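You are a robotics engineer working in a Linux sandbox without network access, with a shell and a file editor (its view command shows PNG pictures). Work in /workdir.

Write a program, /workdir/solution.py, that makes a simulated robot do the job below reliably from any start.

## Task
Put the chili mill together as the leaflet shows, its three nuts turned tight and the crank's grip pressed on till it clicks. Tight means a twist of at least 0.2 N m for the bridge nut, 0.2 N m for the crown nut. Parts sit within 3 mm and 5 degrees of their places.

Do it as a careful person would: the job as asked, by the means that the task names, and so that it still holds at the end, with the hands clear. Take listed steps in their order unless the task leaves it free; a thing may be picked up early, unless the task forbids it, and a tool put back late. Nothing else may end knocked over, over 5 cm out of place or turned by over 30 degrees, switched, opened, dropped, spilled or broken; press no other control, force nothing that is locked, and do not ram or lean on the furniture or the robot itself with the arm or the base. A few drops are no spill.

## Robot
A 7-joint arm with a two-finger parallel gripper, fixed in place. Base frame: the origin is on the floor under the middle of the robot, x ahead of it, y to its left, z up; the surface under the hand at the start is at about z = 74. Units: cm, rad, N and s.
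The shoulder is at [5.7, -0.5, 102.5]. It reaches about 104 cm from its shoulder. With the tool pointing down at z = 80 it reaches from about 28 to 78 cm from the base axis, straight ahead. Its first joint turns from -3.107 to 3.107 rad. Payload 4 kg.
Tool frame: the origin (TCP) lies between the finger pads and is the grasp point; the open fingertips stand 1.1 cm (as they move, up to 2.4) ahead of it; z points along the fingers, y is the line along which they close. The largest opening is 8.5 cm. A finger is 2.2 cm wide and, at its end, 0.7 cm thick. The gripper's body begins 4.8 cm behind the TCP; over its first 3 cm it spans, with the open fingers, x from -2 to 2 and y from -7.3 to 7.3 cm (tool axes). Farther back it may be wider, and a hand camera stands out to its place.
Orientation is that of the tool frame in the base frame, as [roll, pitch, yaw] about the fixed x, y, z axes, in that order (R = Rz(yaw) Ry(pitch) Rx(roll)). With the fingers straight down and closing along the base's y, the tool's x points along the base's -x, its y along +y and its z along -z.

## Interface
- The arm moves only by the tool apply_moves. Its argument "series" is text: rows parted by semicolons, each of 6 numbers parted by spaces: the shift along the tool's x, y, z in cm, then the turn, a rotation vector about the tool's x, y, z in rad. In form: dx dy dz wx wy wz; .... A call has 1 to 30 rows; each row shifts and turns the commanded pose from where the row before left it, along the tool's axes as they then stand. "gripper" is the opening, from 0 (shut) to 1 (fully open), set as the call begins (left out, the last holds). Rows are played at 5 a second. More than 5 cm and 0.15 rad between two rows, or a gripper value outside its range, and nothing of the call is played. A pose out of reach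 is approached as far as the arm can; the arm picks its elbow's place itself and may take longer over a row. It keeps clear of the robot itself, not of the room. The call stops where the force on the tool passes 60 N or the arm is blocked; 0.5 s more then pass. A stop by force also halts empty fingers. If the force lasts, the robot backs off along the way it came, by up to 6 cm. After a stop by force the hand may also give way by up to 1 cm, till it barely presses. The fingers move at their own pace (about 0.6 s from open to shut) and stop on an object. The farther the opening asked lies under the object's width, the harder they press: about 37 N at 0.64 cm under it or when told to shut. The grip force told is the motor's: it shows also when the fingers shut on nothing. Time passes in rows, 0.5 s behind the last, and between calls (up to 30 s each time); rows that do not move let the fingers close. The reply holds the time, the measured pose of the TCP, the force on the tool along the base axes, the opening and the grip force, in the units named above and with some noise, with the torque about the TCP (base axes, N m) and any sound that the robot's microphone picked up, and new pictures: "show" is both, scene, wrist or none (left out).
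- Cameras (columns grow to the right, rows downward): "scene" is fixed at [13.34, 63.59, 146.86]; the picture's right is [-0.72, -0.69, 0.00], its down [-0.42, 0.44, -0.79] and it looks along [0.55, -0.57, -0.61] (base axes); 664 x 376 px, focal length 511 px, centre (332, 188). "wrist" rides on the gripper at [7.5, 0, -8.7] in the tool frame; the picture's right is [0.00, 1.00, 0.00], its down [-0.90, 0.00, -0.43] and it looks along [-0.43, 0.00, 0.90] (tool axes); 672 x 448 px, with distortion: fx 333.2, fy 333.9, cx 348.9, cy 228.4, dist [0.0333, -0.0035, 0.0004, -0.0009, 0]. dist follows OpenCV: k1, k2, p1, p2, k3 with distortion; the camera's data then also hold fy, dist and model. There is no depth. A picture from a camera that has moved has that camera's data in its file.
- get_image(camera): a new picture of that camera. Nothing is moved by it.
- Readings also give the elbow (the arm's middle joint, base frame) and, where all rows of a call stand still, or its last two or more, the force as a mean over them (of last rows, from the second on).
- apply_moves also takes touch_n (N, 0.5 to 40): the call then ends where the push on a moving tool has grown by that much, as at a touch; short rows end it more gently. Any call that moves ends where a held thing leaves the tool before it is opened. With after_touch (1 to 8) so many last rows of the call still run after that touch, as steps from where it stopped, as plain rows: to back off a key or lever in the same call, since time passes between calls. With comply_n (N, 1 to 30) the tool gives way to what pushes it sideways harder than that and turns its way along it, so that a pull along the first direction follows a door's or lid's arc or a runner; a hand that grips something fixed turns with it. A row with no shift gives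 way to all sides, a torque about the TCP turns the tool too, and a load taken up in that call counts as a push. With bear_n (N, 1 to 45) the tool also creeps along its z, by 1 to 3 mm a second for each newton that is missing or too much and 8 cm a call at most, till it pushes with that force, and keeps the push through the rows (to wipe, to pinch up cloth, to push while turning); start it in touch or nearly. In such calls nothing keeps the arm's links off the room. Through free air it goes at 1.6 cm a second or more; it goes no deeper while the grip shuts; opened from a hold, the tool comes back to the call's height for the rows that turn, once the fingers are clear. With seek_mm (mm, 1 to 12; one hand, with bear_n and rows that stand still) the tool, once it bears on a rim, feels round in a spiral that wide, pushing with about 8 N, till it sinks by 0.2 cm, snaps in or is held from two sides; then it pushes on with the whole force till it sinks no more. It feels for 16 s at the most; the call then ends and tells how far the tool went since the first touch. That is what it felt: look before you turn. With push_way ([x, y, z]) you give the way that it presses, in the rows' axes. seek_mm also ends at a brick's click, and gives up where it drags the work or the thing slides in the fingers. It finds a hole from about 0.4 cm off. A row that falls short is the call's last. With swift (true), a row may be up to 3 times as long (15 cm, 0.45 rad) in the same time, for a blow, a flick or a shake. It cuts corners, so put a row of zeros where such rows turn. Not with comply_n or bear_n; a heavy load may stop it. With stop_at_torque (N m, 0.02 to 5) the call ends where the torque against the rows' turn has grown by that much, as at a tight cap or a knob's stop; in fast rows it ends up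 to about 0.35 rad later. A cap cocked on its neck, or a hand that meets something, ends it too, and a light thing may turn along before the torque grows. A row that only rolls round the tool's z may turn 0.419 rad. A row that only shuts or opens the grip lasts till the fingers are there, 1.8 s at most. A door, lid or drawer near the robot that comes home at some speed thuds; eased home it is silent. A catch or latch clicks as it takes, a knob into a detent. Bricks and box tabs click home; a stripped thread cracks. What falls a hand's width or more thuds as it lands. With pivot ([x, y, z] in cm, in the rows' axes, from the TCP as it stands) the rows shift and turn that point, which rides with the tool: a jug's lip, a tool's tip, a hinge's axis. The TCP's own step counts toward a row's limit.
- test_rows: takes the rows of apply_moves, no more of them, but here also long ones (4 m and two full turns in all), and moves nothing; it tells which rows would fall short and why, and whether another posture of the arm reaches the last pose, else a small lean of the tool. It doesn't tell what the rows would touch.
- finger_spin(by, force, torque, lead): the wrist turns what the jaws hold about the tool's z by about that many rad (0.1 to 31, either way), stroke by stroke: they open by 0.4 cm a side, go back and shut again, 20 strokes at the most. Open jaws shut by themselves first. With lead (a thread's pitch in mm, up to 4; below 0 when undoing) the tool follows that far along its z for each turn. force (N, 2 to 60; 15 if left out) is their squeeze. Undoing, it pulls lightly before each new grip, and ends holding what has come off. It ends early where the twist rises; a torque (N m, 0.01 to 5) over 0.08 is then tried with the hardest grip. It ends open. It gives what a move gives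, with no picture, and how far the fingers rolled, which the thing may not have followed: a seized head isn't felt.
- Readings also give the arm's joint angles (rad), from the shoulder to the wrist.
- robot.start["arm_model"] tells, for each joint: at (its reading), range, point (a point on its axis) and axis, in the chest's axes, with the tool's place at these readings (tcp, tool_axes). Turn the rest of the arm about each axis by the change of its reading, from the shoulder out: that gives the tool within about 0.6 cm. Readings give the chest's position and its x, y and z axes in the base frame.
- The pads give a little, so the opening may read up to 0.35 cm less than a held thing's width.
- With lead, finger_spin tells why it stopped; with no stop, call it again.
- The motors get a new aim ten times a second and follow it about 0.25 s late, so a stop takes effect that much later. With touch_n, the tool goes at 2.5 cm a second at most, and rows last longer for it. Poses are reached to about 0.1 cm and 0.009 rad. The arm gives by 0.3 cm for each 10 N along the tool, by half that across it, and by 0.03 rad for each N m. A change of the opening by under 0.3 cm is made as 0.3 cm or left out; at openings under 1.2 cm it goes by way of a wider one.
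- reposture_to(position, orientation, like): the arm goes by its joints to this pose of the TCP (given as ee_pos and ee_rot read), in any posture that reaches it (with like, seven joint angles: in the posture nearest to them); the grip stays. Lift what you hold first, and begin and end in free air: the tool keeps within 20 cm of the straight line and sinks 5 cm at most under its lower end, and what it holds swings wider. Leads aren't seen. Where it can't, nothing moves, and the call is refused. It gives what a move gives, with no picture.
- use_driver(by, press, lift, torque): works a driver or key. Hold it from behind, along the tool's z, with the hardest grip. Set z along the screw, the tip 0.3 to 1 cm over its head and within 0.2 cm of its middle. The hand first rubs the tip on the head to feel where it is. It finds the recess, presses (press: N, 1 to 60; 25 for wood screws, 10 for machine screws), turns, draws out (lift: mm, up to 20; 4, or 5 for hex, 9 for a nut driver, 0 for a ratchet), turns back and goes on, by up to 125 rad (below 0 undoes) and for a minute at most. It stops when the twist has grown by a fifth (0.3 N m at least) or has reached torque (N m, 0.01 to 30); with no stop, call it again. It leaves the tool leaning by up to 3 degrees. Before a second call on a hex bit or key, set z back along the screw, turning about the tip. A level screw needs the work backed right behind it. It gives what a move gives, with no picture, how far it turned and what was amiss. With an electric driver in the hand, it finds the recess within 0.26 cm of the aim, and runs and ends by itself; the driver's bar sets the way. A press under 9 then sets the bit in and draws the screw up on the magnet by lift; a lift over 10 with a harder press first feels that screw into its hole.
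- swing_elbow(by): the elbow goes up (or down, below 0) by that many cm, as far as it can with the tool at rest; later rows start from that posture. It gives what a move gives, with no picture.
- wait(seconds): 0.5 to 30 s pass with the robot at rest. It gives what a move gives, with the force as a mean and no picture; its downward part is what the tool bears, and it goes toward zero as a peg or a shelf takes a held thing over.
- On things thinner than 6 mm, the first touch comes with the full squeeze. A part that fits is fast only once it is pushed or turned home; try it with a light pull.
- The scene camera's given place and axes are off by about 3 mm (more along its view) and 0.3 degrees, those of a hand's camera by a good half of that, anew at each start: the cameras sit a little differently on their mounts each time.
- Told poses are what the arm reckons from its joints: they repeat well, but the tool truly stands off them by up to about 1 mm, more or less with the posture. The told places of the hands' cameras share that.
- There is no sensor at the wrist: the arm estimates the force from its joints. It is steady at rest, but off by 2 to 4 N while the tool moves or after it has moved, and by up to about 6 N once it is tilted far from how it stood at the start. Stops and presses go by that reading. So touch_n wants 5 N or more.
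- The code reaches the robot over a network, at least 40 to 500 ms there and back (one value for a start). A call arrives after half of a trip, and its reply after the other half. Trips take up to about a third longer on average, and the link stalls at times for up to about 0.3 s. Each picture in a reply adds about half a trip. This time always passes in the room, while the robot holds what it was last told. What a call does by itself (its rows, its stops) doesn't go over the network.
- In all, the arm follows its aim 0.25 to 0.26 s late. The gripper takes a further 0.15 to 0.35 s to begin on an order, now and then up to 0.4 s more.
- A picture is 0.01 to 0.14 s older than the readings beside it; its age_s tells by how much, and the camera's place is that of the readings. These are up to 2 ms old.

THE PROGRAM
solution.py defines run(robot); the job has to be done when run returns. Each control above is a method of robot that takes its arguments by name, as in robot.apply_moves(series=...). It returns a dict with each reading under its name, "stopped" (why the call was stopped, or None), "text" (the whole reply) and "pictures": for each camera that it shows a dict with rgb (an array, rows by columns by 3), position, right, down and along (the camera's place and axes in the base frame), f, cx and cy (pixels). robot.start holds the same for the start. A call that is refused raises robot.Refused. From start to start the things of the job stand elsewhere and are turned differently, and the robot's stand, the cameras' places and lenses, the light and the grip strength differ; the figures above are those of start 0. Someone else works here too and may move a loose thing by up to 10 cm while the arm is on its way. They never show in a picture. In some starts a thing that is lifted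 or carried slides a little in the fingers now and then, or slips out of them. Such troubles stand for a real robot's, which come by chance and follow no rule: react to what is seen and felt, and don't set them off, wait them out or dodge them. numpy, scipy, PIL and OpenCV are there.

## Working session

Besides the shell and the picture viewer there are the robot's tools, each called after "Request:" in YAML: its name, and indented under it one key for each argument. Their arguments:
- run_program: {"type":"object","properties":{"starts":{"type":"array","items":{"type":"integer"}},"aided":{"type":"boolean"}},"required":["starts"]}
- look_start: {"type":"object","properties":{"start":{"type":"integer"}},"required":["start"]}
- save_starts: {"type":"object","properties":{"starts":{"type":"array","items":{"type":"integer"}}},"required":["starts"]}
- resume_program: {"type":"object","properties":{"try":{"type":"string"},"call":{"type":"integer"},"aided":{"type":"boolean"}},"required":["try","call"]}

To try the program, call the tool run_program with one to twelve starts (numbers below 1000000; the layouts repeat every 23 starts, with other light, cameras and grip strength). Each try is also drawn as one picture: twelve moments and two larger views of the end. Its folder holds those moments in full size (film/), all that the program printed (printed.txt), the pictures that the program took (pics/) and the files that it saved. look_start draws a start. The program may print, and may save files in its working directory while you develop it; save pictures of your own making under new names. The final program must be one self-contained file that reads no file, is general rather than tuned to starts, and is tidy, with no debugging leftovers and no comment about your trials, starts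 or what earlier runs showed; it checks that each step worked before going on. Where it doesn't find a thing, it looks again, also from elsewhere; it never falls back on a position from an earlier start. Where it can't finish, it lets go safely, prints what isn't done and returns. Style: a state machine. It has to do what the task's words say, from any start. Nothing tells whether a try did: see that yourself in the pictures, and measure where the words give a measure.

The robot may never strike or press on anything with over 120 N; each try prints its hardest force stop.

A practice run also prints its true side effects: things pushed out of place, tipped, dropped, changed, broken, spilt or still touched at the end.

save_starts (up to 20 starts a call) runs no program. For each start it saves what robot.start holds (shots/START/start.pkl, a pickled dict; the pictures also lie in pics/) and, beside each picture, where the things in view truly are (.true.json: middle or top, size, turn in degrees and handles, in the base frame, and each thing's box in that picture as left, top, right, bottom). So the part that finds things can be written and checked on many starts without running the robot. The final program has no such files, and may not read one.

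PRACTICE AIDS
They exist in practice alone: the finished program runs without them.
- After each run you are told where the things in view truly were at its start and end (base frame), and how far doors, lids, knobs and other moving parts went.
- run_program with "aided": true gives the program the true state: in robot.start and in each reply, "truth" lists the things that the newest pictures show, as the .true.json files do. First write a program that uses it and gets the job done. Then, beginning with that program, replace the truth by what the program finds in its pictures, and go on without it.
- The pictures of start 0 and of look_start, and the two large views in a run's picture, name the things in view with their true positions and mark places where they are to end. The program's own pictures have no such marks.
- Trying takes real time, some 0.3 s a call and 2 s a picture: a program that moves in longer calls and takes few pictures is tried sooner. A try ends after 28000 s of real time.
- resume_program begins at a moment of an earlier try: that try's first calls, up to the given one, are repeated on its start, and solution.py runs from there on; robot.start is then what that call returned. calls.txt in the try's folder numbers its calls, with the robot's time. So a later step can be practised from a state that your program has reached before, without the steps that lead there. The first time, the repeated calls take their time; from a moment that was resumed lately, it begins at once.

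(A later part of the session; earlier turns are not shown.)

```bash
cd /workdir; cat build.sh; cat devwrap.py; cat src/k_job.py
```

```text
#!/bin/sh
cd /workdir
if [ "$1" = final ]; then cat src/*.py > solution.py; else cat src/*.py devwrap.py $1 > solution.py; fi
python -m py_compile solution.py && wc solution.py


# ================= DEV ONLY
import pickle as _pk, time as _tm, traceback as _tb
_LOG=open('log.txt','w'); _SHOTS=[]; _J={}
def log(*a):
    print(*a,file=_LOG,flush=True)
np.set_printoptions(precision=2,suppress=True,linewidth=200)
_TN={'till':'spice till','cone':'cone burr','ring':'ring burr','sleeve':'spacer sleeve','hopper':'mill hopper','bridge':'mill bridge','nut':'bridge nut','washer':'thrust washer','collar':'setting collar','crank':'mill crank','crown':'crown nut','grip':'crank grip','case':'mill case'}
def _terr(name,pose):
    tr=_J.get('truth') or []; sh=SHAPES[kind_of(name)]; c=pose(sh.middle)
    ts=[t for t in tr if t['name']==_TN.get(kind_of(name))]
    if not ts: return ''
    t=min(ts,key=lambda t:norm(np.array(t['centre'])-c))
    return f"err {c-np.array(t['centre'])} tilt {np.degrees(angle_between(pose.axis,UP)):.0f}/{t['tilt']}"
_call=Arm.call
def _call2(self,control,**a):
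    if control=='apply_moves': d=f"{a['series'].count(';')+1} rows "+' '.join(f'{k}={np.round(v,2)}' for k,v in a.items() if k!='series')
    else: d=control+' '+' '.join(f'{k}={np.round(v,2)}' for k,v in a.items())
    _J['n']=_J.get('n',0)+1
    try: r=_call(self,control,**a)
    except Trouble as e: log('   REFUSED',d,e); raise
    known=('time_s','ee_pos','ee_rot','ft_force','torque:','width','finger_force','joint angles','elbow','chest','joints allow','mean force')
    extra=' | '.join(l for l in r['text'].splitlines() if not l.startswith(known)).replace('the force on the tool changed by as much as was asked','TOUCH').replace('; the commanded pose is now the measured one','').split('; the commanded pose now')[0]
    log(f"   #{_J['n']} t{r['time_s']:.0f} {d} -> {self.pose.t} F{np.array(r['ft_force']).round(1)} w{self.opening:.2f} {extra}")
    return r
Arm.call=_call2
class _Rob:
    def __init__(s,r): s._r=r
    def __getattr__(s,k): return getattr(s._r,k)
    def get_image(s,**a):
        rep=s._r.get_image(**a); _J['n']=_J.get('n',0)+1; _J['truth']=rep.get('truth'); j=_J['job']; p=dict(rep['pictures'][a['camera']]); p['rgb']=cv2.imencode('.png',p['rgb'])[1]
        pk=lambda q:(q.t,q.R)
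        _SHOTS.append(dict(pic=p,tag=_J.get('state'),name=j.name,opening=j.arm.opening if a['camera']=='wrist' else None,truth=rep.get('truth'),q=j.arm.reply['joint angles'],corr=pk(j.arm.correction),
            bodies={k:pk(b.pose) for k,b in j.room.bodies.items()},load=pk(j.load.pose) if j.load else None,mounted=list(j.room.mounted),n=_J['n']))
        log(f"   #{_J['n']} picture {len(_SHOTS)-1} {a['camera']}"); return rep
def _trace(cls,name,fmt):
    f=getattr(cls,name,None)
    if f is None: return
    def g(self,*a,**k):
        t=_tm.process_time(); r=f(self,*a,**k); log(f'  {name}:',fmt(self,a,r),f'({_tm.process_time()-t:.1f}s)'); return r
    setattr(cls,name,g)
_trace(Finder,'estimate',lambda s,a,r:f"{a[0]} {len(a[1])} views "+(f"merit {r[1]:.2f} at {r[0](SHAPES[kind_of(a[0])].middle)} axis {r[0].axis} {_terr(a[0],r[0])}" if r[0] else 'none'))
_trace(Eyes,'confirm',lambda s,a,r:f"{r.t-s.room.bodies[a[0]].pose.t} {_terr(a[0],r)}" if r else 'GONE')
_trace(Eyes,'in_hand',lambda s,a,r:_SHOTS[-1].update(prior=(a[0].pose.t,a[0].pose.R),held=(r[0].pose.t,r[0].pose.R)) or f"moved {r[0].middle-a[0].middle} turned {np.degrees(turn_vector(r[0].pose.R@a[0].pose.R.T))[1]:.1f} share {r[1]:.2f} {_terr(_J['job'].name,a[1].tool@r[0].pose)}" if r and r[0] else 'LOST')
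_trace(Eyes,'mill_again',lambda s,a,r:f"share {r} case {s.room.bodies['case'].pose.t} {np.degrees(s.room.bodies['case'].pose.yaw):.2f}")
_trace(Planner,'transfer',lambda s,a,r:f"{a[0]} pitch {np.degrees(r[0].grasp.pitch):.0f} cost {r[0].grasp.cost:.1f}+{r[0].cost:.1f} open {r[0].opening:.1f}" if r else a[0]+' NONE')
_trace(Eyes,'off_seat',lambda s,a,r:f"{a[0]} {r if r is None else round(r,2)} {_terr(a[0],s.room.bodies[a[0]].pose)}")
_trace(Eyes,'crank_angle',lambda s,a,r:f"{np.degrees(r):.1f} true {[t['yaw'] for t in _J.get('truth') or [] if t['name'] in('mill crank','mill case')]}")
def _state(name):
    f=getattr(Job,name)
    def g(self,*a):
        _J['state']=name; log(f'== {name} {self.name}'+(f' left {self.left_to_go():.2f}' if self.load and self.put else ''))
        try: return f(self,*a)
        except Trouble as e: log('!! TROUBLE',e); raise
    g.__name__=name; setattr(Job,name,g)
for _n in [n for n,f in vars(Job).items() if callable(f) and f.__code__.co_argcount==1 and not n.startswith('_') and n not in('run','left_to_go','holds_it','check_hold','nut_tool','feed','is_home','feel_in','empty_hand')]: _state(_n)
_choose=Job.choose
def _choose2(self):
    _J.setdefault('saved',{})[_J.get('n',0)]=dict(bodies={k:(b.pose.t,b.pose.R) for k,b in self.room.bodies.items()},mounted=list(self.room.mounted),corr=(self.arm.correction.t,self.arm.correction.R))
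    _pk.dump(_J['saved'],open('saved.pkl','wb')); log('SAVED',_J.get('n',0)); return _choose(self)
Job.choose=_choose2
RESUME=None; QUICK=False
def print(*a,**k):
    import builtins; builtins.print(*a,**(k or dict(file=_LOG,flush=True)))
def run(robot):
    j=_J['job']=Job(_Rob(robot))
    if RESUME:
        n,st=_pk.loads(base64.b64decode(RESUME)); _J['n']=n; j.room.bodies={k:Body(SHAPES[kind_of(k)],Pose(*p)) for k,p in st['bodies'].items()}; j.room.mounted=st['mounted']; j.arm.correction=Pose(*st['corr']); j.eyes.calibrated=True
        first=j.survey
        def once(): del j.survey; return j.choose
        j.survey=once
    if QUICK:
        spin=Job.spin
        def quick(self,torque):
            if self.name=='crown': return spin(self,torque)
            self.arm.call('finger_spin',by=5,force=15,torque=torque,lead=THREAD_PITCH)
        Job.spin=quick; off=Eyes.off_seat; Eyes.off_seat=lambda s,n,v: (lambda r: r if r is None or 'nut' not in n else r-0.6)(off(s,n,v))
    try: j.run()
    except Exception: log(_tb.format_exc()); print('CRASH')
    finally: _pk.dump(_SHOTS,open('shots.pkl','wb')); log('cpu',_tm.process_time())


# ---------------------------------------------------------------- the job

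SQUEEZE = 0.8
TOUCH = 6.0
STILL = [np.zeros(6)]
THREAD_PITCH = 1.25
SNUG, TIGHT = 0.07, 0.3
MOST_TROUBLES = 15


class Job:
    """The state machine: each state is a method that does one step, checks it and returns the next state."""

    def __init__(self, robot):
        self.arm = Arm(robot)
        self.room = Room(self.arm)
        self.eyes, self.planner = Eyes(self.room), Planner(self.room)
        self.tries, self.fast = collections.Counter(), set()
        self.name = self.pick = self.seat = self.put = self.load = self.share = self.origin = None
        self.mounting = self.rescuing = False

    def run(self):
        state = self.survey
        while state:
            try:
                state = state()
            except Trouble as trouble:
                print(f'{state.__name__}: {trouble}')
                if state in (self.give_up, self.finish):
                    return
                state = self.recover if self.may_try('job', MOST_TROUBLES) else self.give_up

    def may_try(self, what, times):
        self.tries[what] += 1
        return self.tries[what] <= times

    # ---- finding out what to do

    def survey(self):
        """Looks at everything anew; at the mill first, if its place is known."""
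        known = 'case' in self.room.bodies
        if known:
            self.eyes.locate_mill()
        self.eyes.survey([name for name in ('leaflet', 'case') if name not in self.room.bodies] + self.room.loose)
        if 'case' not in self.room.bodies:
            raise Trouble('the case is not in sight')
        return self.choose if known else self.locate_case

    def locate_case(self):
        self.eyes.locate_mill()
        return self.choose

    def choose(self):
        room = self.room
        if not room.loose:
            return self.finish
        if not room.mounted and not self.planner.reaches_nuts(room.bodies['case'].pose):
            return self.plan_case_move
        name = self.name = room.loose[0]
        may_be_in = room.at_seat(name) if name in room.bodies else self.tries['take', name]
        if may_be_in and self.may_try(('found in', name), 2):
            room.place(name, room.bodies[name].pose if name in room.bodies else room.seat_of(name).poses[0])
            return self.verify
        if name not in room.bodies:
            raise Trouble(f'the {name} is not in sight')
        return self.plan_mounting

    def begin(self, name, plan, mounting=False):
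        """Takes up a plan for moving a thing, if there is one."""
        if plan:
            self.name, (self.pick, self.seat), self.mounting, self.rescuing = name, plan, mounting, False
        return bool(plan)

    def begin_clearing(self, names):
        """Takes up a plan for moving one of these things out of the way."""
        for name in names[:3]:
            self.eyes.inspect(name)
            if self.may_try(('shift', name), 4) and self.begin(name, self.planner.shifting(name)):
                return True
        return False

    def plan_mounting(self):
        name, planner = self.name, self.planner
        self.eyes.notice_changes(self.arm.look_from_above())
        self.eyes.inspect(name)
        if (self.begin(name, planner.mounting(name), mounting=True)
                or self.begin_clearing(planner.in_the_way(name, planner.mounting))
                or self.may_try(('shift', name), 5) and self.begin(name, planner.shifting(name))
                or self.begin_clearing(planner.in_the_way(name, planner.shifting))):
            return self.take
        raise Trouble(f'there is no way to mount the {name}')

    def plan_case_move(self):
        """Brings a case that stands out of reach nearer, after clearing its new place."""
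        pose, there = self.planner.nearer_place()
        if there:
            self.room.place('moved case', pose)
            try:
                found = self.begin_clearing(there)
            finally:
                del self.room.bodies['moved case']
        else:
            found = self.begin('case', self.planner.transfer('case', [Seat([pose])], lambda g: 0.8 < abs(g.pitch) < 1.3))
        if not found:
            raise Trouble('the case cannot be brought in reach')
        return self.take

    # ---- moving a part

    @property
    def width(self):
        return self.pick.grasp.hold.width

    def holds_it(self):
        return -0.35 < self.arm.opening - self.width < 0.4

    def check_hold(self):
        if not self.holds_it():
            raise Trouble(f'the {self.name} is not between the fingers')

    def tool_before(self, distance):
        """The tool's pose with the held part that far before its seat."""
        return self.put.pose.shifted(-self.seat.way * distance) @ self.load.pose.inverse()

    def left_to_go(self):
        return float((self.put.pose.t - (self.arm.pose @ self.load.pose).t) @ self.seat.way)

    def take(self):
        name, pick = self.name, self.pick
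        self.room.travel(pick.tool.shifted(-BACK_OFF * pick.tool.axis), pick.opening)
        body, self.origin = self.room.bodies[name], self.eyes.confirm(name)
        if self.origin is None:
            if not self.may_try(('confirm', name), 6):
                raise Trouble(f'the {name} is not where it was measured')
            return self.locate_case if name == 'case' else self.choose
        tool = self.origin @ body.pose.inverse() @ pick.tool
        self.arm.go(tool.shifted(-2.5 * tool.axis), tool, step=0.5, touch_n=10)
        self.arm.settle(tool)
        self.arm.set_opening(self.width - SQUEEZE)
        self.check_hold()
        if name == 'case':
            return self.move_case
        self.tries['take', name] += 1
        del self.room.bodies[name]
        off = self.arm.pose.local(tool.t) * (1, 0, 1)
        self.load, self.share = self.eyes.in_hand(Body(body.shape, Pose(off) @ pick.grasp.pose.inverse()), self.arm.look())
        return self.lift

    def move_case(self):
        """Takes the case, held low by its spindle, just clear of the board to its new place."""
        start, goal = self.arm.pose, self.seat.poses[0] @ self.pick.grasp.pose
        self.arm.follow([start.shifted(1.5 * UP), goal.shifted(1.5 * UP), goal], step=0.7, rest=1)
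        self.room.place('case', self.arm.pose @ self.pick.grasp.pose.inverse())
        self.arm.set_opening(self.width + 2 * LET_GO)
        self.room.back_off()
        if not self.may_try('case move', 4):
            raise Trouble('the case does not come along')
        return self.locate_case

    def lift(self):
        """Raises the held part off the table, or off the rod that it is on."""
        part = Body(self.load.shape, self.arm.pose @ self.load.pose)
        case = self.room.bodies['case']
        if self.name != 'till' and self.room.over_case(part.middle) and part.lowest > case.lowest + 4:
            self.arm.go(self.arm.pose.shifted(max(1.0, case.highest + 1.5 - part.lowest) * UP), step=0.4, touch_n=9)
        else:
            self.arm.go(self.arm.pose.shifted(3 * UP), step=0.8)
        return self.carry

    def carry(self):
        puts = (self.planner.put(self.name, self.load.pose.inverse(), self.width, self.seat, margin=m) for m in (0.1, -0.05))
        self.put = next(filter(None, puts), None)
        if self.put is None:
            raise Trouble(f'the {self.name} cannot be put down as it is held')
        self.room.carry(self.tool_before(self.put.start), self.width, self.load)
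        return self.align

    def align(self):
        """Measures the held part and the mill in one picture."""
        view, before = self.arm.look(), self.load
        self.check_hold()
        self.load, self.share = self.eyes.in_hand(self.load, view, self.share)
        if self.mounting:
            if not self.eyes.mill_again(view, self.load):
                raise Trouble('the mill is not where it was')
            self.seat = self.room.seat_of(self.name)
            self.put.pose = min(self.seat.poses, key=lambda pose: norm(pose.step_from(self.put.pose)[3:]))
        elif self.eyes.notice_changes(view):
            raise Trouble('things have been moved')
        change = self.load.pose.step_from(before.pose)
        if (norm(change[:3]) > 0.4 or norm(change[3:]) > 0.05) and self.may_try(('slide', self.name), 4):
            return self.carry
        return self.insert

    def is_home(self):
        return self.left_to_go() < self.put.early + 0.35

    def feed(self):
        """Moves the part along its way in, slowly where it may meet something, till it is there or touches."""
        entry, end = self.seat.entry, self.put.early or -0.3
        for goal, step in ((entry - 0.8, 0.1), (end + 0.8, 0.4), (end, 0.1)):
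            if end <= goal < self.left_to_go() - 0.05:
                if not self.arm.follow([self.tool_before(goal)], step=step, touch_n=TOUCH):
                    break
        self.check_hold()
        return self.is_home()

    def feel_in(self):
        """Feels round for the hole. Returns whether the part went in."""
        reply = self.arm.bear(self.seat.way, 8, STILL * 10, seek_mm=4)
        self.check_hold()
        if 'sank' in reply['text']:
            return True
        self.arm.follow([self.tool_before(self.left_to_go() + 0.1)], step=0.2)
        return self.left_to_go() < self.seat.entry - (0.1 if self.name == 'crown' else 0.5)

    def insert(self):
        attempt = self.tries['insert', self.name] % 3
        if self.name == 'till':
            self.put.pose = self.put.pose.shifted(UP * (0, 0.12, -0.1)[attempt])
        start = self.tool_before(self.seat.entry + 0.6)
        self.arm.go(start, step=1.0, rest=1)
        self.arm.settle(start)
        home = self.feed()
        if not self.mounting or (home and not self.seat.threaded):
            return self.release
        if self.seat.threaded and self.left_to_go() < 0:
            raise Trouble(f'the {self.name} drops over the thread')
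        if self.name != 'till' and self.feel_in():
            if self.seat.threaded:
                return self.screw
            if self.is_home() or self.feed() or self.feel_in() and self.is_home() or attempt == 2:
                return self.release
        self.tries['insert', self.name] += 1
        self.arm.go(self.tool_before(self.put.start), step=0.4, rest=1, touch_n=12)
        if attempt == 2:
            raise Trouble(f'the {self.name} does not go in')
        return self.align

    def release(self):
        self.room.place(self.name, self.arm.pose @ self.load.pose if self.name == 'till' else self.put.pose)
        self.load = None
        self.arm.set_opening(self.width + LET_GO)
        self.room.back_off()
        if not self.mounting:
            return self.survey if self.rescuing else self.choose
        return {'till': self.push_till, 'grip': self.press_grip}.get(self.name, self.verify)

    # ---- making parts fast

    def nut_tool(self):
        """The easiest plumb pose of the tool round the nut in its seat."""
        hold = HOLDS[kind_of(self.name)][0]
        poses = [pose @ hold.frame @ Pose(UP * (0.7 - tip_reach(hold.width))) for pose in self.room.seat_of(self.name).poses]
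        return min(poses, key=self.arm.strain), hold.width

    def spin(self, torque):
        """Turns the nut between the fingers clockwise and draws the hand off. Returns whether it took that torque."""
        for _ in range(5):
            reply = self.arm.call('finger_spin', by=20, force=15, torque=torque, lead=THREAD_PITCH)
            if reply['stopped'] or reply['fingers rolled'] < 10:
                break
        self.arm.set_opening(HOLDS[kind_of(self.name)][0].width + 1.3)
        self.room.back_off()
        return 'rose to the torque' in reply['text']

    def screw(self):
        """Spins the nut, which the fingers have set on its thread, down."""
        tool, hold, nut = self.arm.pose, self.pick.grasp.hold, self.put.pose.shifted(UP * self.left_to_go())
        self.load = None
        self.room.place(self.name, self.put.pose)
        square = Pose(nut(hold.frame.t + UP * (tip_reach(hold.width) - 0.7)), swing(tool.axis, -nut.axis) @ tool.R)
        if angle_between(tool.axis, square.axis) > 0.035 or tool.t[2] > square.t[2] + 0.25:
            self.arm.set_opening(self.width + LET_GO)
            self.arm.go(square, rest=1)
        if self.name == 'crown':
            self.spin(SNUG)
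            return self.check_crank
        if self.spin(TIGHT):
            self.fast.add(self.name)
        return self.verify

    def tighten(self):
        """Takes hold of the nut on its thread and turns it tight."""
        if not self.may_try(('tighten', self.name), 8):
            raise Trouble(f'the {self.name} does not get tight')
        tool, width = self.nut_tool()
        tool = tool.shifted(UP * np.clip(self.room.bodies[self.name].lowest - self.room.seat_of(self.name).poses[0].t[2], 0, 0.6))
        self.room.travel(tool.shifted(BACK_OFF * UP), width + 2)
        self.arm.go(tool, step=0.5, touch_n=10)
        self.arm.settle(tool)
        if self.spin(TIGHT):
            self.fast.add(self.name)
        return self.check_crank if self.name == 'crown' else self.verify

    def check_crank(self):
        """Looks whether the crank has kept the leaflet's angle while the crown nut was turned."""
        view = self.eyes.vantage('crank', self.room.bodies['crank'], 19, [])
        if not self.eyes.mill_again(view):
            self.eyes.locate_mill()
        angle = self.eyes.crank_angle(view)
        least, most = (-2.5, 2.5) if 'crown' in self.fast else (-0.5, 2.0)
        if not least < np.degrees(angle) < most and self.may_try('square', 4):
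            return self.square_crank
        return self.verify if 'crown' in self.fast else self.tighten

    def square_crank(self):
        """Turns the crank to the leaflet's angle by closing the fingers on its pin where that should stand."""
        home = self.room.seat_of('crank').poses[0] @ Pose(R=about_z(np.radians(0.8)))
        off = CRANK_THROW * abs(wrap(home.yaw - self.room.bodies['crank'].pose.yaw))
        tool = home @ Pose((CRANK_THROW, 0, PIN_FOOT + 0.6 + tip_reach(0.6)), HAND_DOWN)
        leans = [Pose(tool.t, turn(lean * home.R[:, 1]) @ tool.R @ about_z(flip))
                 for lean in (0, 0.2, -0.2, 0.4, -0.4) for flip in (0, np.pi)]
        tool = min(leans, key=lambda pose: self.planner.effort(pose, pose.shifted(BACK_OFF * UP)))
        tool = tool.shifted((home((CRANK_THROW, 0, 0)) - tool(UP * (tip_reach(0.6) - 0.7))) * LEVEL)
        self.fast.discard('crown')
        self.room.travel(tool.shifted(BACK_OFF * UP), min(FULL_OPENING, 2.4 + 2 * off))
        self.arm.go(tool, step=0.5, touch_n=10)
        self.arm.settle(tool)
        self.arm.set_opening(0.3)
        self.arm.set_opening(2.0)
        self.room.place('crank', home)
        self.room.back_off()
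        return self.check_crank

    def push_till(self):
        """Pushes the till the rest of its way by the knob."""
        seat = self.room.seat_of('till')
        out = float((seat.poses[0].t - self.room.bodies['till'].pose.t) @ seat.way)
        tool = self.planner.poke('till', seat.poses[0]((0, -6.63, 1.57)), seat.way, out + 0.8)
        start = tool.shifted(-seat.way * (out + 0.8))
        self.room.travel(start.shifted(4 * UP), 0.0)
        self.arm.go(start, step=0.8, touch_n=10)
        if self.arm.follow([tool.shifted(-0.6 * seat.way)], step=0.4, touch_n=8):
            self.arm.follow([tool], step=0.1, touch_n=TOUCH)
        self.room.place('till', seat.poses[0].shifted(self.arm.pose.t - tool.t))
        self.arm.go(self.arm.pose.shifted(-seat.way), self.arm.pose.shifted(4 * UP - seat.way), step=1.0)
        return self.verify

    def press_grip(self):
        """Presses the grip down on its pin, harder and harder, till it clicks."""
        top = self.room.seat_of('grip').poses[0]((0, 0, 2 * SHAPES['grip'].half[2]))
        tool = self.planner.poke('grip', top, -UP, 3.0)
        self.room.travel(tool.shifted(3 * UP), 0.0)
        self.arm.follow([tool.shifted(-0.3 * UP)], step=0.15, touch_n=TOUCH)
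        for force in (15, 25, 35, 45):
            if 'snap' not in self.arm.reply['text']:
                self.arm.bear(-UP, force, STILL * 8)
        if 'snap' in self.arm.reply['text'] or self.arm.pose.t[2] < tool.t[2] + 0.1:
            self.fast.add('grip')
        self.arm.go(self.arm.pose.shifted(4 * UP), step=1.0)
        return self.verify

    # ---- checking

    def verify(self):
        """Looks whether the part sits in its seat, and has it made fast if it is not yet."""
        name, views, off = self.name, [], None
        fasten = {'till': self.push_till, 'grip': self.press_grip}.get(name, self.tighten if SEATS[name].threaded else None)
        while len(views) < 2 and (off is None or off > 0.28):
            body = self.room.bodies[name]
            views.append(self.eyes.vantage(name, body, 15 + 0.9 * body.shape.reach, views))
            if not self.eyes.mill_again(views[-1]):
                self.eyes.locate_mill()
            off = self.eyes.off_seat(name, views)
        if off is None:
            del self.room.bodies[name]
            self.fast.discard(name)
            raise Trouble(f'the {name} is not in its seat')
        if off <= 0.28 and (name in self.fast or name == 'till' or not fasten):
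            self.room.mounted.append(name)
            return self.choose
        if fasten and self.may_try(('fasten', name), 3):
            return fasten
        raise Trouble(f'the {name} stands {off:.1f} cm out of its seat')

    def recover(self):
        """Gets the hand free, with what it holds set down, and looks at everything anew."""
        self.arm.play(STILL * 3)
        if self.load and self.holds_it() and self.may_try(('rescue', self.name), 3):
            return self.set_aside
        self.empty_hand()
        self.room.back_off()
        return self.survey

    def empty_hand(self):
        """Lowers what the hand still holds till it rests on something, and opens."""
        if self.load and self.holds_it():
            self.arm.follow([self.arm.pose.shifted(-30 * UP)], step=0.3, touch_n=TOUCH)
            self.room.place(self.name, self.arm.pose @ self.load.pose)
        self.load = None
        self.arm.set_opening(self.arm.opening + 1.2)

    def set_aside(self):
        """Finds a place to set the held part down: a free spot, or where it was taken from."""
        self.mounting, self.rescuing = False, True
        for view in (self.arm.look_from_above(), self.arm.look()):
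            self.eyes.notice_changes(view)
        turns = [np.eye(3)] + [turn([0, side * np.pi / 2, 0]) for side in (1, -1) if kind_of(self.name) in ROUND]
        seats = [seat for rotation in turns for seat in self.planner.resting_places(self.name, rotation)]
        for seat in seats + [Seat([self.origin], early=0.3)]:
            if self.planner.put(self.name, self.load.pose.inverse(), self.width, seat):
                self.seat = seat
                return self.lift
        raise Trouble(f'there is no place to set the {self.name} down')

    def give_up(self):
        print('not done:', ', '.join(self.room.loose))
        self.empty_hand()
        return self.finish

    def finish(self):
        self.room.back_off(6.0)
        if not self.room.loose:
            print('the mill is put together')


def run(robot):
    Job(robot).run()
```

```bash
cd /workdir; cat src/f_arm.py src/g_room.py
```

```text
# ---------------------------------------------------------------- the arm

class Trouble(Exception):
    """A step did not go as planned; the job goes on from a fresh look."""


class Arm:
    """Moves the tool through poses given in the base frame and keeps the latest readings."""

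    def __init__(self, robot):
        self.robot = robot
        model, chest = robot.start['arm_model'], np.array(robot.start['chest position'], float)
        joints = np.array(model['point'], float)
        self.shoulder = chest + np.r_[joints[0, :2], joints[1, 2]]
        self.upper, self.fore = norm(joints[3] - joints[1]), norm(joints[5] - joints[3])
        self.wrist = norm(model['tcp'] - joints[5])
        self.correction = Pose()
        self.reply, self.pose, self.opening = None, None, None
        self._take(robot.start)

    def _take(self, reply):
        self.reply = reply
        self.pose = Pose(reply['ee_pos'], Rotation.from_euler('xyz', reply['ee_rot']).as_matrix())
        self.opening = float(reply['width'])
        return reply

    def call(self, control, **arguments):
        try:
            return self._take(getattr(self.robot, control)(**arguments))
        except self.robot.Refused as refusal:
            raise Trouble(f'{control} was refused: {refusal}') from refusal

    def bearing(self, point):
        return float(np.arctan2(point[1] - self.shoulder[1], point[0] - self.shoulder[0]))

    def lean_and_yaw(self, pose):
        """Splits an orientation into a lean off the plumb line and a yaw counted from the arm's own bearing."""
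        lean = swing(-UP, pose.axis)
        x = lean.T @ pose.R[:, 0]
        return turn_vector(lean), wrap(np.arctan2(x[1], x[0]) - self.bearing(pose.t))

    def strain(self, pose):
        """How awkward a pose is with the elbow up: 0 is easy, infinite is out of reach."""
        span = pose.t - self.wrist * pose.axis - self.shoulder
        length = norm(span)
        if not 26.0 < length < self.upper + self.fore - 0.35 or math.hypot(span[0], span[1]) < 12:
            return np.inf
        side = unit(cross(UP, span))
        spread = math.acos((self.upper ** 2 + length ** 2 - self.fore ** 2) / (2 * self.upper * length))
        forearm = unit(span - self.upper * turn(-spread * side) @ unit(span))
        if angle_between(forearm, pose.axis) > 1.98 or angle_between(span, UP) - spread < 0.12:
            return np.inf
        inward = pose.axis @ cross(side, forearm)
        skew = math.atan2(abs(pose.axis @ side), abs(inward) + 0.05)
        twist = angle_between(swing(forearm, pose.axis) @ side, -pose.R[:, 1])
        return (max(0, twist + 0.6 * skew - 2.0) * 2 + 0.3 * skew + max(0, length - 70) * 0.2
                + max(0, 29 - length) * 0.3 + max(0, 0.15 - inward) * (0.5 + skew))

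    def between(self, start, goal, step=4.5, turn_step=0.13):
        """Poses from start (left out) to goal, turning the wrist the way its range allows."""
        (lean_a, yaw_a), (lean_b, yaw_b) = self.lean_and_yaw(start), self.lean_and_yaw(goal)
        last_joint = self.reply['joint angles'][6]
        if abs(yaw_a) > 2.6 and abs(last_joint) > 1.6 and yaw_a * last_joint < 0:
            yaw_a += np.sign(last_joint) * 2 * np.pi
        if abs(wrap(yaw_b - yaw_a)) < 0.5:
            yaw_b = yaw_a + wrap(yaw_b - yaw_a)
        yaw_a, yaw_b = yaw_a + self.bearing(start.t), yaw_b + self.bearing(goal.t)
        turning = norm(lean_b - lean_a) + abs(yaw_b - yaw_a)
        count = int(max(1, np.ceil(norm(goal.t - start.t) / step), np.ceil(turning / turn_step)))
        return [Pose(start.t + s * (goal.t - start.t),
                     turn(lean_a + s * (lean_b - lean_a)) @ about_z(yaw_a + s * (yaw_b - yaw_a)) @ HAND_DOWN)
                for s in np.arange(1, count + 1) / count]

    def play(self, rows, **options):
        series = '; '.join(' '.join(f'{value:.5f}' for value in row) for row in rows)
        return self.call('apply_moves', series=series, **options)

    def follow(self, path, step=4.5, rest=0, **options):
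        """Goes through the poses. Returns False if the arm was stopped or fell short."""
        poses, last = [self.pose], self.pose
        for goal in path:
            poses += self.between(last, goal, step)
            last = goal
        rows = [np.r_[a.local(b.t), turn_vector(a.R.T @ b.R)] for a, b in zip(poses, poses[1:])]
        rows += [np.zeros(6)] * rest
        for first in range(0, len(rows), 30):
            reply = self.play(rows[first:first + 30], **options)
            if reply['stopped'] or 'out of reach' in reply['text']:
                return False
        return True

    def go(self, *path, **options):
        if not self.follow(path, **options):
            raise Trouble(f"the arm did not get there: {self.reply['stopped'] or 'out of reach'}")

    def settle(self, pose):
        """Takes out what the arm's friction has left between the tool and the pose."""
        for _ in range(2):
            if norm(pose.t - self.pose.t) > 0.05:
                self.go(pose, rest=1)

    def bear(self, way, force, rows, **options):
        """Pushes along the way with that force, through the rows."""
        return self.play(rows, bear_n=force, push_way=(way @ self.pose.R).tolist(), **options)

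    def set_opening(self, opening):
        self.play([np.zeros(6)] * 3, gripper=float(np.clip(opening / FULL_OPENING, 0, 1)))

    def look(self):
        picture = self.robot.get_image(camera='wrist')['pictures']['wrist']
        view = View(picture, self.opening, self.correction)
        self.pose = view.tool
        return view

    def look_from_above(self):
        return View(self.robot.get_image(camera='scene')['pictures']['scene'])

    def is_twisted(self):
        """Whether the shoulder or the wrist has flipped over, so that joints may come to their ends."""
        q = self.reply['joint angles']
        return q[1] < -0.1 or abs(q[2]) > 1.8 or abs(q[4]) > 1.9 or q[5] < 0 and self.pose.axis[2] < -0.95

    def straighten(self, pose):
        """Goes to a pose with the tool about plumb, the elbow up and the wrist unwound."""
        yaw = self.lean_and_yaw(pose)[1]
        self.call('reposture_to', position=pose.t.tolist(),
                  orientation=Rotation.from_matrix(pose.R).as_euler('xyz').tolist(),
                  like=[self.bearing(pose.t), 0.3, 0.0, 1.4, 0.0, 1.4, float(yaw)])


# ---------------------------------------------------------------- the room and ways through it

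TALLEST = 7.5


class Room:
    """What is known to stand where, and the ways of the hand between those things."""

    def __init__(self, arm):
        self.arm = arm
        self.table = 74.0
        self.bodies = {}
        self.mounted = []

    @property
    def loose(self):
        return [name for name in PARTS if name not in self.mounted]

    def others(self, *names):
        return [body for name, body in self.bodies.items() if name not in names]

    def seat_of(self, name):
        return SEATS[name].at(self.bodies['crank' if name == 'grip' else 'case'].pose)

    def at_seat(self, name):
        """Whether the part is on its way into its seat, or in it."""
        seat, body = self.seat_of(name), self.bodies[name]
        off = seat.poses[0](body.shape.middle) - body.middle
        upright = abs(body.pose.axis[2]) if kind_of(name) in EITHER_WAY_UP else body.pose.axis[2]
        return upright > 0.98 and norm(cross(off, seat.way)) < 0.6 and -0.6 < off @ seat.way < min(seat.entry, 2.5)

    def with_case_at(self, pose):
        """The case and the parts that sit on it, as they would stand with the case at that pose."""
        if 'case' not in self.bodies:
            return {'case': Body(CASE, pose)}
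        change = pose @ self.bodies['case'].pose.inverse()
        names = ['case'] + self.mounted + [name for name in self.loose[:1] if name in self.bodies and self.at_seat(name)]
        return {name: Body(self.bodies[name].shape, change @ self.bodies[name].pose) for name in names}

    def place(self, name, pose):
        """Enters a thing's pose; the parts on the case go along with it."""
        moved = self.with_case_at(pose) if name == 'case' else {name: Body(SHAPES[kind_of(name)], pose)}
        for other, body in moved.items():
            self.bodies[other] = Body(body.shape, Pose(body.pose.t, Rotation.from_matrix(body.pose.R).as_matrix()))

    def floor_at(self, points):
        """The height of the board or the table under points."""
        board = self.bodies['board'].pose
        return self.table + BOARD_THICKNESS * (np.abs(board.local(points)[..., :2]) < BOARD.half[:2]).all(-1)

    def over_case(self, point):
        return 'case' in self.bodies and norm((point - self.bodies['case'].middle) * LEVEL) < 10

    def gap(self, points, pose, skip=(), cap=3.0):
        """The least distance from the points, carried by the pose, to the table and to all bodies but those skipped."""
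        heights = points @ pose.R[2] + pose.t[2]
        least = min(cap, heights.min() - self.table)
        low, high = points.min(0), points.max(0)
        for body in self.others(*skip):
            middle = pose.local(body.middle)
            if least > 0 and norm(middle - np.clip(middle, low, high)) < body.shape.reach + least:
                under = np.flatnonzero(heights < body.highest + least)
                least = body.shape.least_distance((body.pose.inverse() @ pose)(points[under]), least)
        return float(least)

    def hand_gap(self, pose, opening, skip=(), load=None, cap=3.0):
        """The gap round the hand and its load; the bulkier parts of the hand count as somewhat larger."""
        pads, rest = hand_points(round(opening, 1))
        least = self.gap(pads, pose, skip, cap)
        if load is not None:
            least = self.gap(load.shape.surface(), pose @ load.pose, skip, least)
        return least if least < 0 else self.gap(rest, pose, skip, least + 0.3) - 0.3

    def within_reach(self, pose):
        """The pose, drawn in or out along the arm until the arm can take it."""
        outward = unit((pose.t - self.arm.shoulder) * LEVEL)
        sign = -1 if norm(pose.t - self.arm.wrist * pose.axis - self.arm.shoulder) > 45 else 1
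        for shift in np.arange(0, 30, 1.5):
            moved = pose.shifted(sign * shift * outward)
            if np.isfinite(self.arm.strain(moved)) and np.isfinite(self.arm.strain(moved.shifted(-sign * outward))):
                return moved if shift else pose
        return pose

    def is_free(self, start, path, opening, load, margin):
        """Whether the way keeps its margin; near its two ends it only has to keep the gap that they have."""
        ends = [(end, self.hand_gap(end, opening, (), load)) for end in (start, path[-1])]
        poses = [p for a, b in zip([start] + path, path) for p in self.arm.between(a, b, 1.5, 0.12)]
        if not all(np.isfinite(self.arm.strain(p)) for p in poses[2:]):
            return False
        for pose in poses[len(poses) // 2::3] + poses:
            wanted = min([margin] + [gap - 0.12 + 0.12 * norm(pose.t - end.t) for end, gap in ends])
            if self.hand_gap(pose, opening, (), load, margin + 0.1) < wanted:
                return False
        return True

    def route(self, start, goal, opening, load=None, margin=1.8):
        """A free way from start to goal: straight if it can be, else over the things between. None if none."""
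        if self.is_free(start, [goal], opening, load, margin):
            return [goal]
        lowest = min(start.t[2], goal.t[2])
        heights = [h for h in self.table + np.array([9, 14, 20, 26, 31, 37]) if h > lowest]
        for height, back, inward in sorted(itertools.product(heights, (0, 5), (0, 12, 24)),
                                           key=lambda c: c[0] + 2 * c[1] + 0.7 * c[2]):
            ends = []
            for end in (start, goal):
                drawn = end.shifted(-back * end.axis)
                rise = max(0.0, height - drawn.t[2])
                ends.append([drawn] * (back > 0) + [self.within_reach(drawn.shifted(UP * rise * s))
                                                    for s in (0.5, 1) if rise > 0 or s == 1])
            middle = []
            if inward:
                leg = self.arm.between(ends[0][-1], ends[1][-1])
                half = leg[len(leg) // 2]
                middle = [self.within_reach(half.shifted(-inward * unit((half.t - self.arm.shoulder) * LEVEL)))]
            path = ends[0] + middle + ends[1][::-1] + [goal]
            if self.is_free(start, path, opening, load, margin):
                return path
        return None

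    def way_out(self, pose, opening, load):
        """The pose and short steps on from it, each of them the way that gains the most room."""
        ways = [unit(way) for way in itertools.product((-1, 0, 1), (-1, 0, 1), (0, 1)) if any(way)]
        path = [pose]
        while len(path) < 12:
            steps = [path[-1].shifted(1.2 * way) for way in ways]
            steps = [step for step in steps if np.isfinite(self.arm.strain(step.shifted(0.5 * UP)))] or [path[-1]]
            path.append(max(steps, key=lambda step: self.hand_gap(step, opening, (), load) + 0.1 * step.t[2]
                            + 0.05 * norm(step.t - pose.t) - 0.3 * self.arm.strain(step)))
        return path

    def perch(self, bearing):
        return Pose(self.arm.shoulder * LEVEL + about_z(bearing)[:, 0] * 42 + UP * (self.table + 36),
                    about_z(bearing) @ HAND_DOWN)

    def unwind(self):
        """Takes a twisted arm high over the table and brings it back into its usual posture there."""
        arm = self.arm
        for _ in range(10 * arm.is_twisted()):
            tool, last_joint = arm.pose, arm.reply['joint angles'][6]
            if tool.t[2] > self.table + 32:
                return arm.straighten(self.perch(arm.bearing(tool.t)))
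            roll = np.clip(last_joint - np.clip(last_joint, -2.3, 2.3), -0.4, 0.4)
            goal = self.within_reach(Pose(tool.t + 7 * UP, tool.R @ about_z(roll)))
            arm.follow(self.route(tool, goal, arm.opening, None, 0.9) or self.way_out(tool, arm.opening, None)[1:4])

    def free_hand(self, opening):
        """Gives the empty hand that opening, after moving it away from things that the fingers would meet."""
        self.unwind()
        arm = self.arm
        if abs(opening - arm.opening) > 0.3:
            def is_clear(pose):
                return all(self.hand_gap(pose, width, cap=0.7) > 0.6 for width in np.linspace(arm.opening, opening, 6))

            if not is_clear(arm.pose):
                path = self.way_out(arm.pose, arm.opening, None)[1:]
                arm.follow(path[:next((k + 1 for k, pose in enumerate(path) if is_clear(pose)), None)], rest=1)
            arm.set_opening(opening)

    def drive(self, path, opening, load=None):
        """Follows a path. Where it ends low, it ends slowly and by feel, since a thing may have been put there."""
        poses = [p for a, b in zip([self.arm.pose] + path, path) for p in self.arm.between(a, b)]
        points = np.concatenate([*hand_points(round(opening, 1))] + ([load.pose(load.shape.corners)] if load else []))
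        high = [k for k, pose in enumerate(poses) if pose(points)[:, 2].min() > self.table + TALLEST]
        swift = high[-1] + 1 if high else 0
        if swift:
            self.arm.go(*poses[:swift], rest=int(swift == len(poses)))
        if swift < len(poses):
            self.arm.go(*poses[swift:], rest=1, touch_n=18)

    def travel(self, goal, opening, load=None):
        """Moves the hand to the goal by a free way. An empty hand takes the opening first."""
        if load is None:
            self.free_hand(opening)
        start = self.arm.pose
        for margin in (1.8, 0.9):
            path = self.route(start, goal, opening, load, margin)
            if path:
                return self.drive(path, opening, load)
        out, back = self.way_out(start, opening, load), self.way_out(goal, opening, load)
        for steps in (2, 5, 11):
            path = self.route(out[steps], back[steps], opening, load, 0.9)
            if path:
                return self.drive(out[1:steps + 1] + path + back[steps - 1::-1], opening, load)
        raise Trouble('there is no free way for the hand')

    def carry(self, goal, opening, load):
        """Takes a held part to the goal, if it can be so, low over the table till it is beside its place."""
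        start = self.arm.pose
        away, climb = (start.t - goal.t) * LEVEL, goal.t[2] - start.t[2]
        beside = goal.shifted(unit(away) * min(norm(away), 14))
        for rise in (1.5, 5.0):
            path = [start.shifted(rise * UP), beside.shifted((rise - climb) * UP), beside, goal]
            if climb > rise + 3 and self.is_free(start, path, opening, load, 1.8):
                return self.drive(path, opening, load)
        self.travel(goal, opening, load)

    def back_off(self, distance=4.0):
        """Draws the empty hand away from what it is at, the way that leaves the most room."""
        tool = self.arm.pose
        ways = [-tool.axis, UP, unit(UP - tool.axis), unit(UP + unit((self.arm.shoulder - tool.t) * LEVEL))]

        def room_along(way):
            poses = [tool.shifted(way * distance * share) for share in (0.15, 0.4, 0.7, 1)]
            gaps = [self.hand_gap(pose, self.arm.opening, cap=1.0) for pose in poses]
            return min(gaps) + 0.05 * sum(gaps) - 2 * (not np.isfinite(self.arm.strain(poses[-1])))

        self.arm.follow([tool.shifted(distance * max(ways, key=room_along))], step=1.0, rest=1)
```

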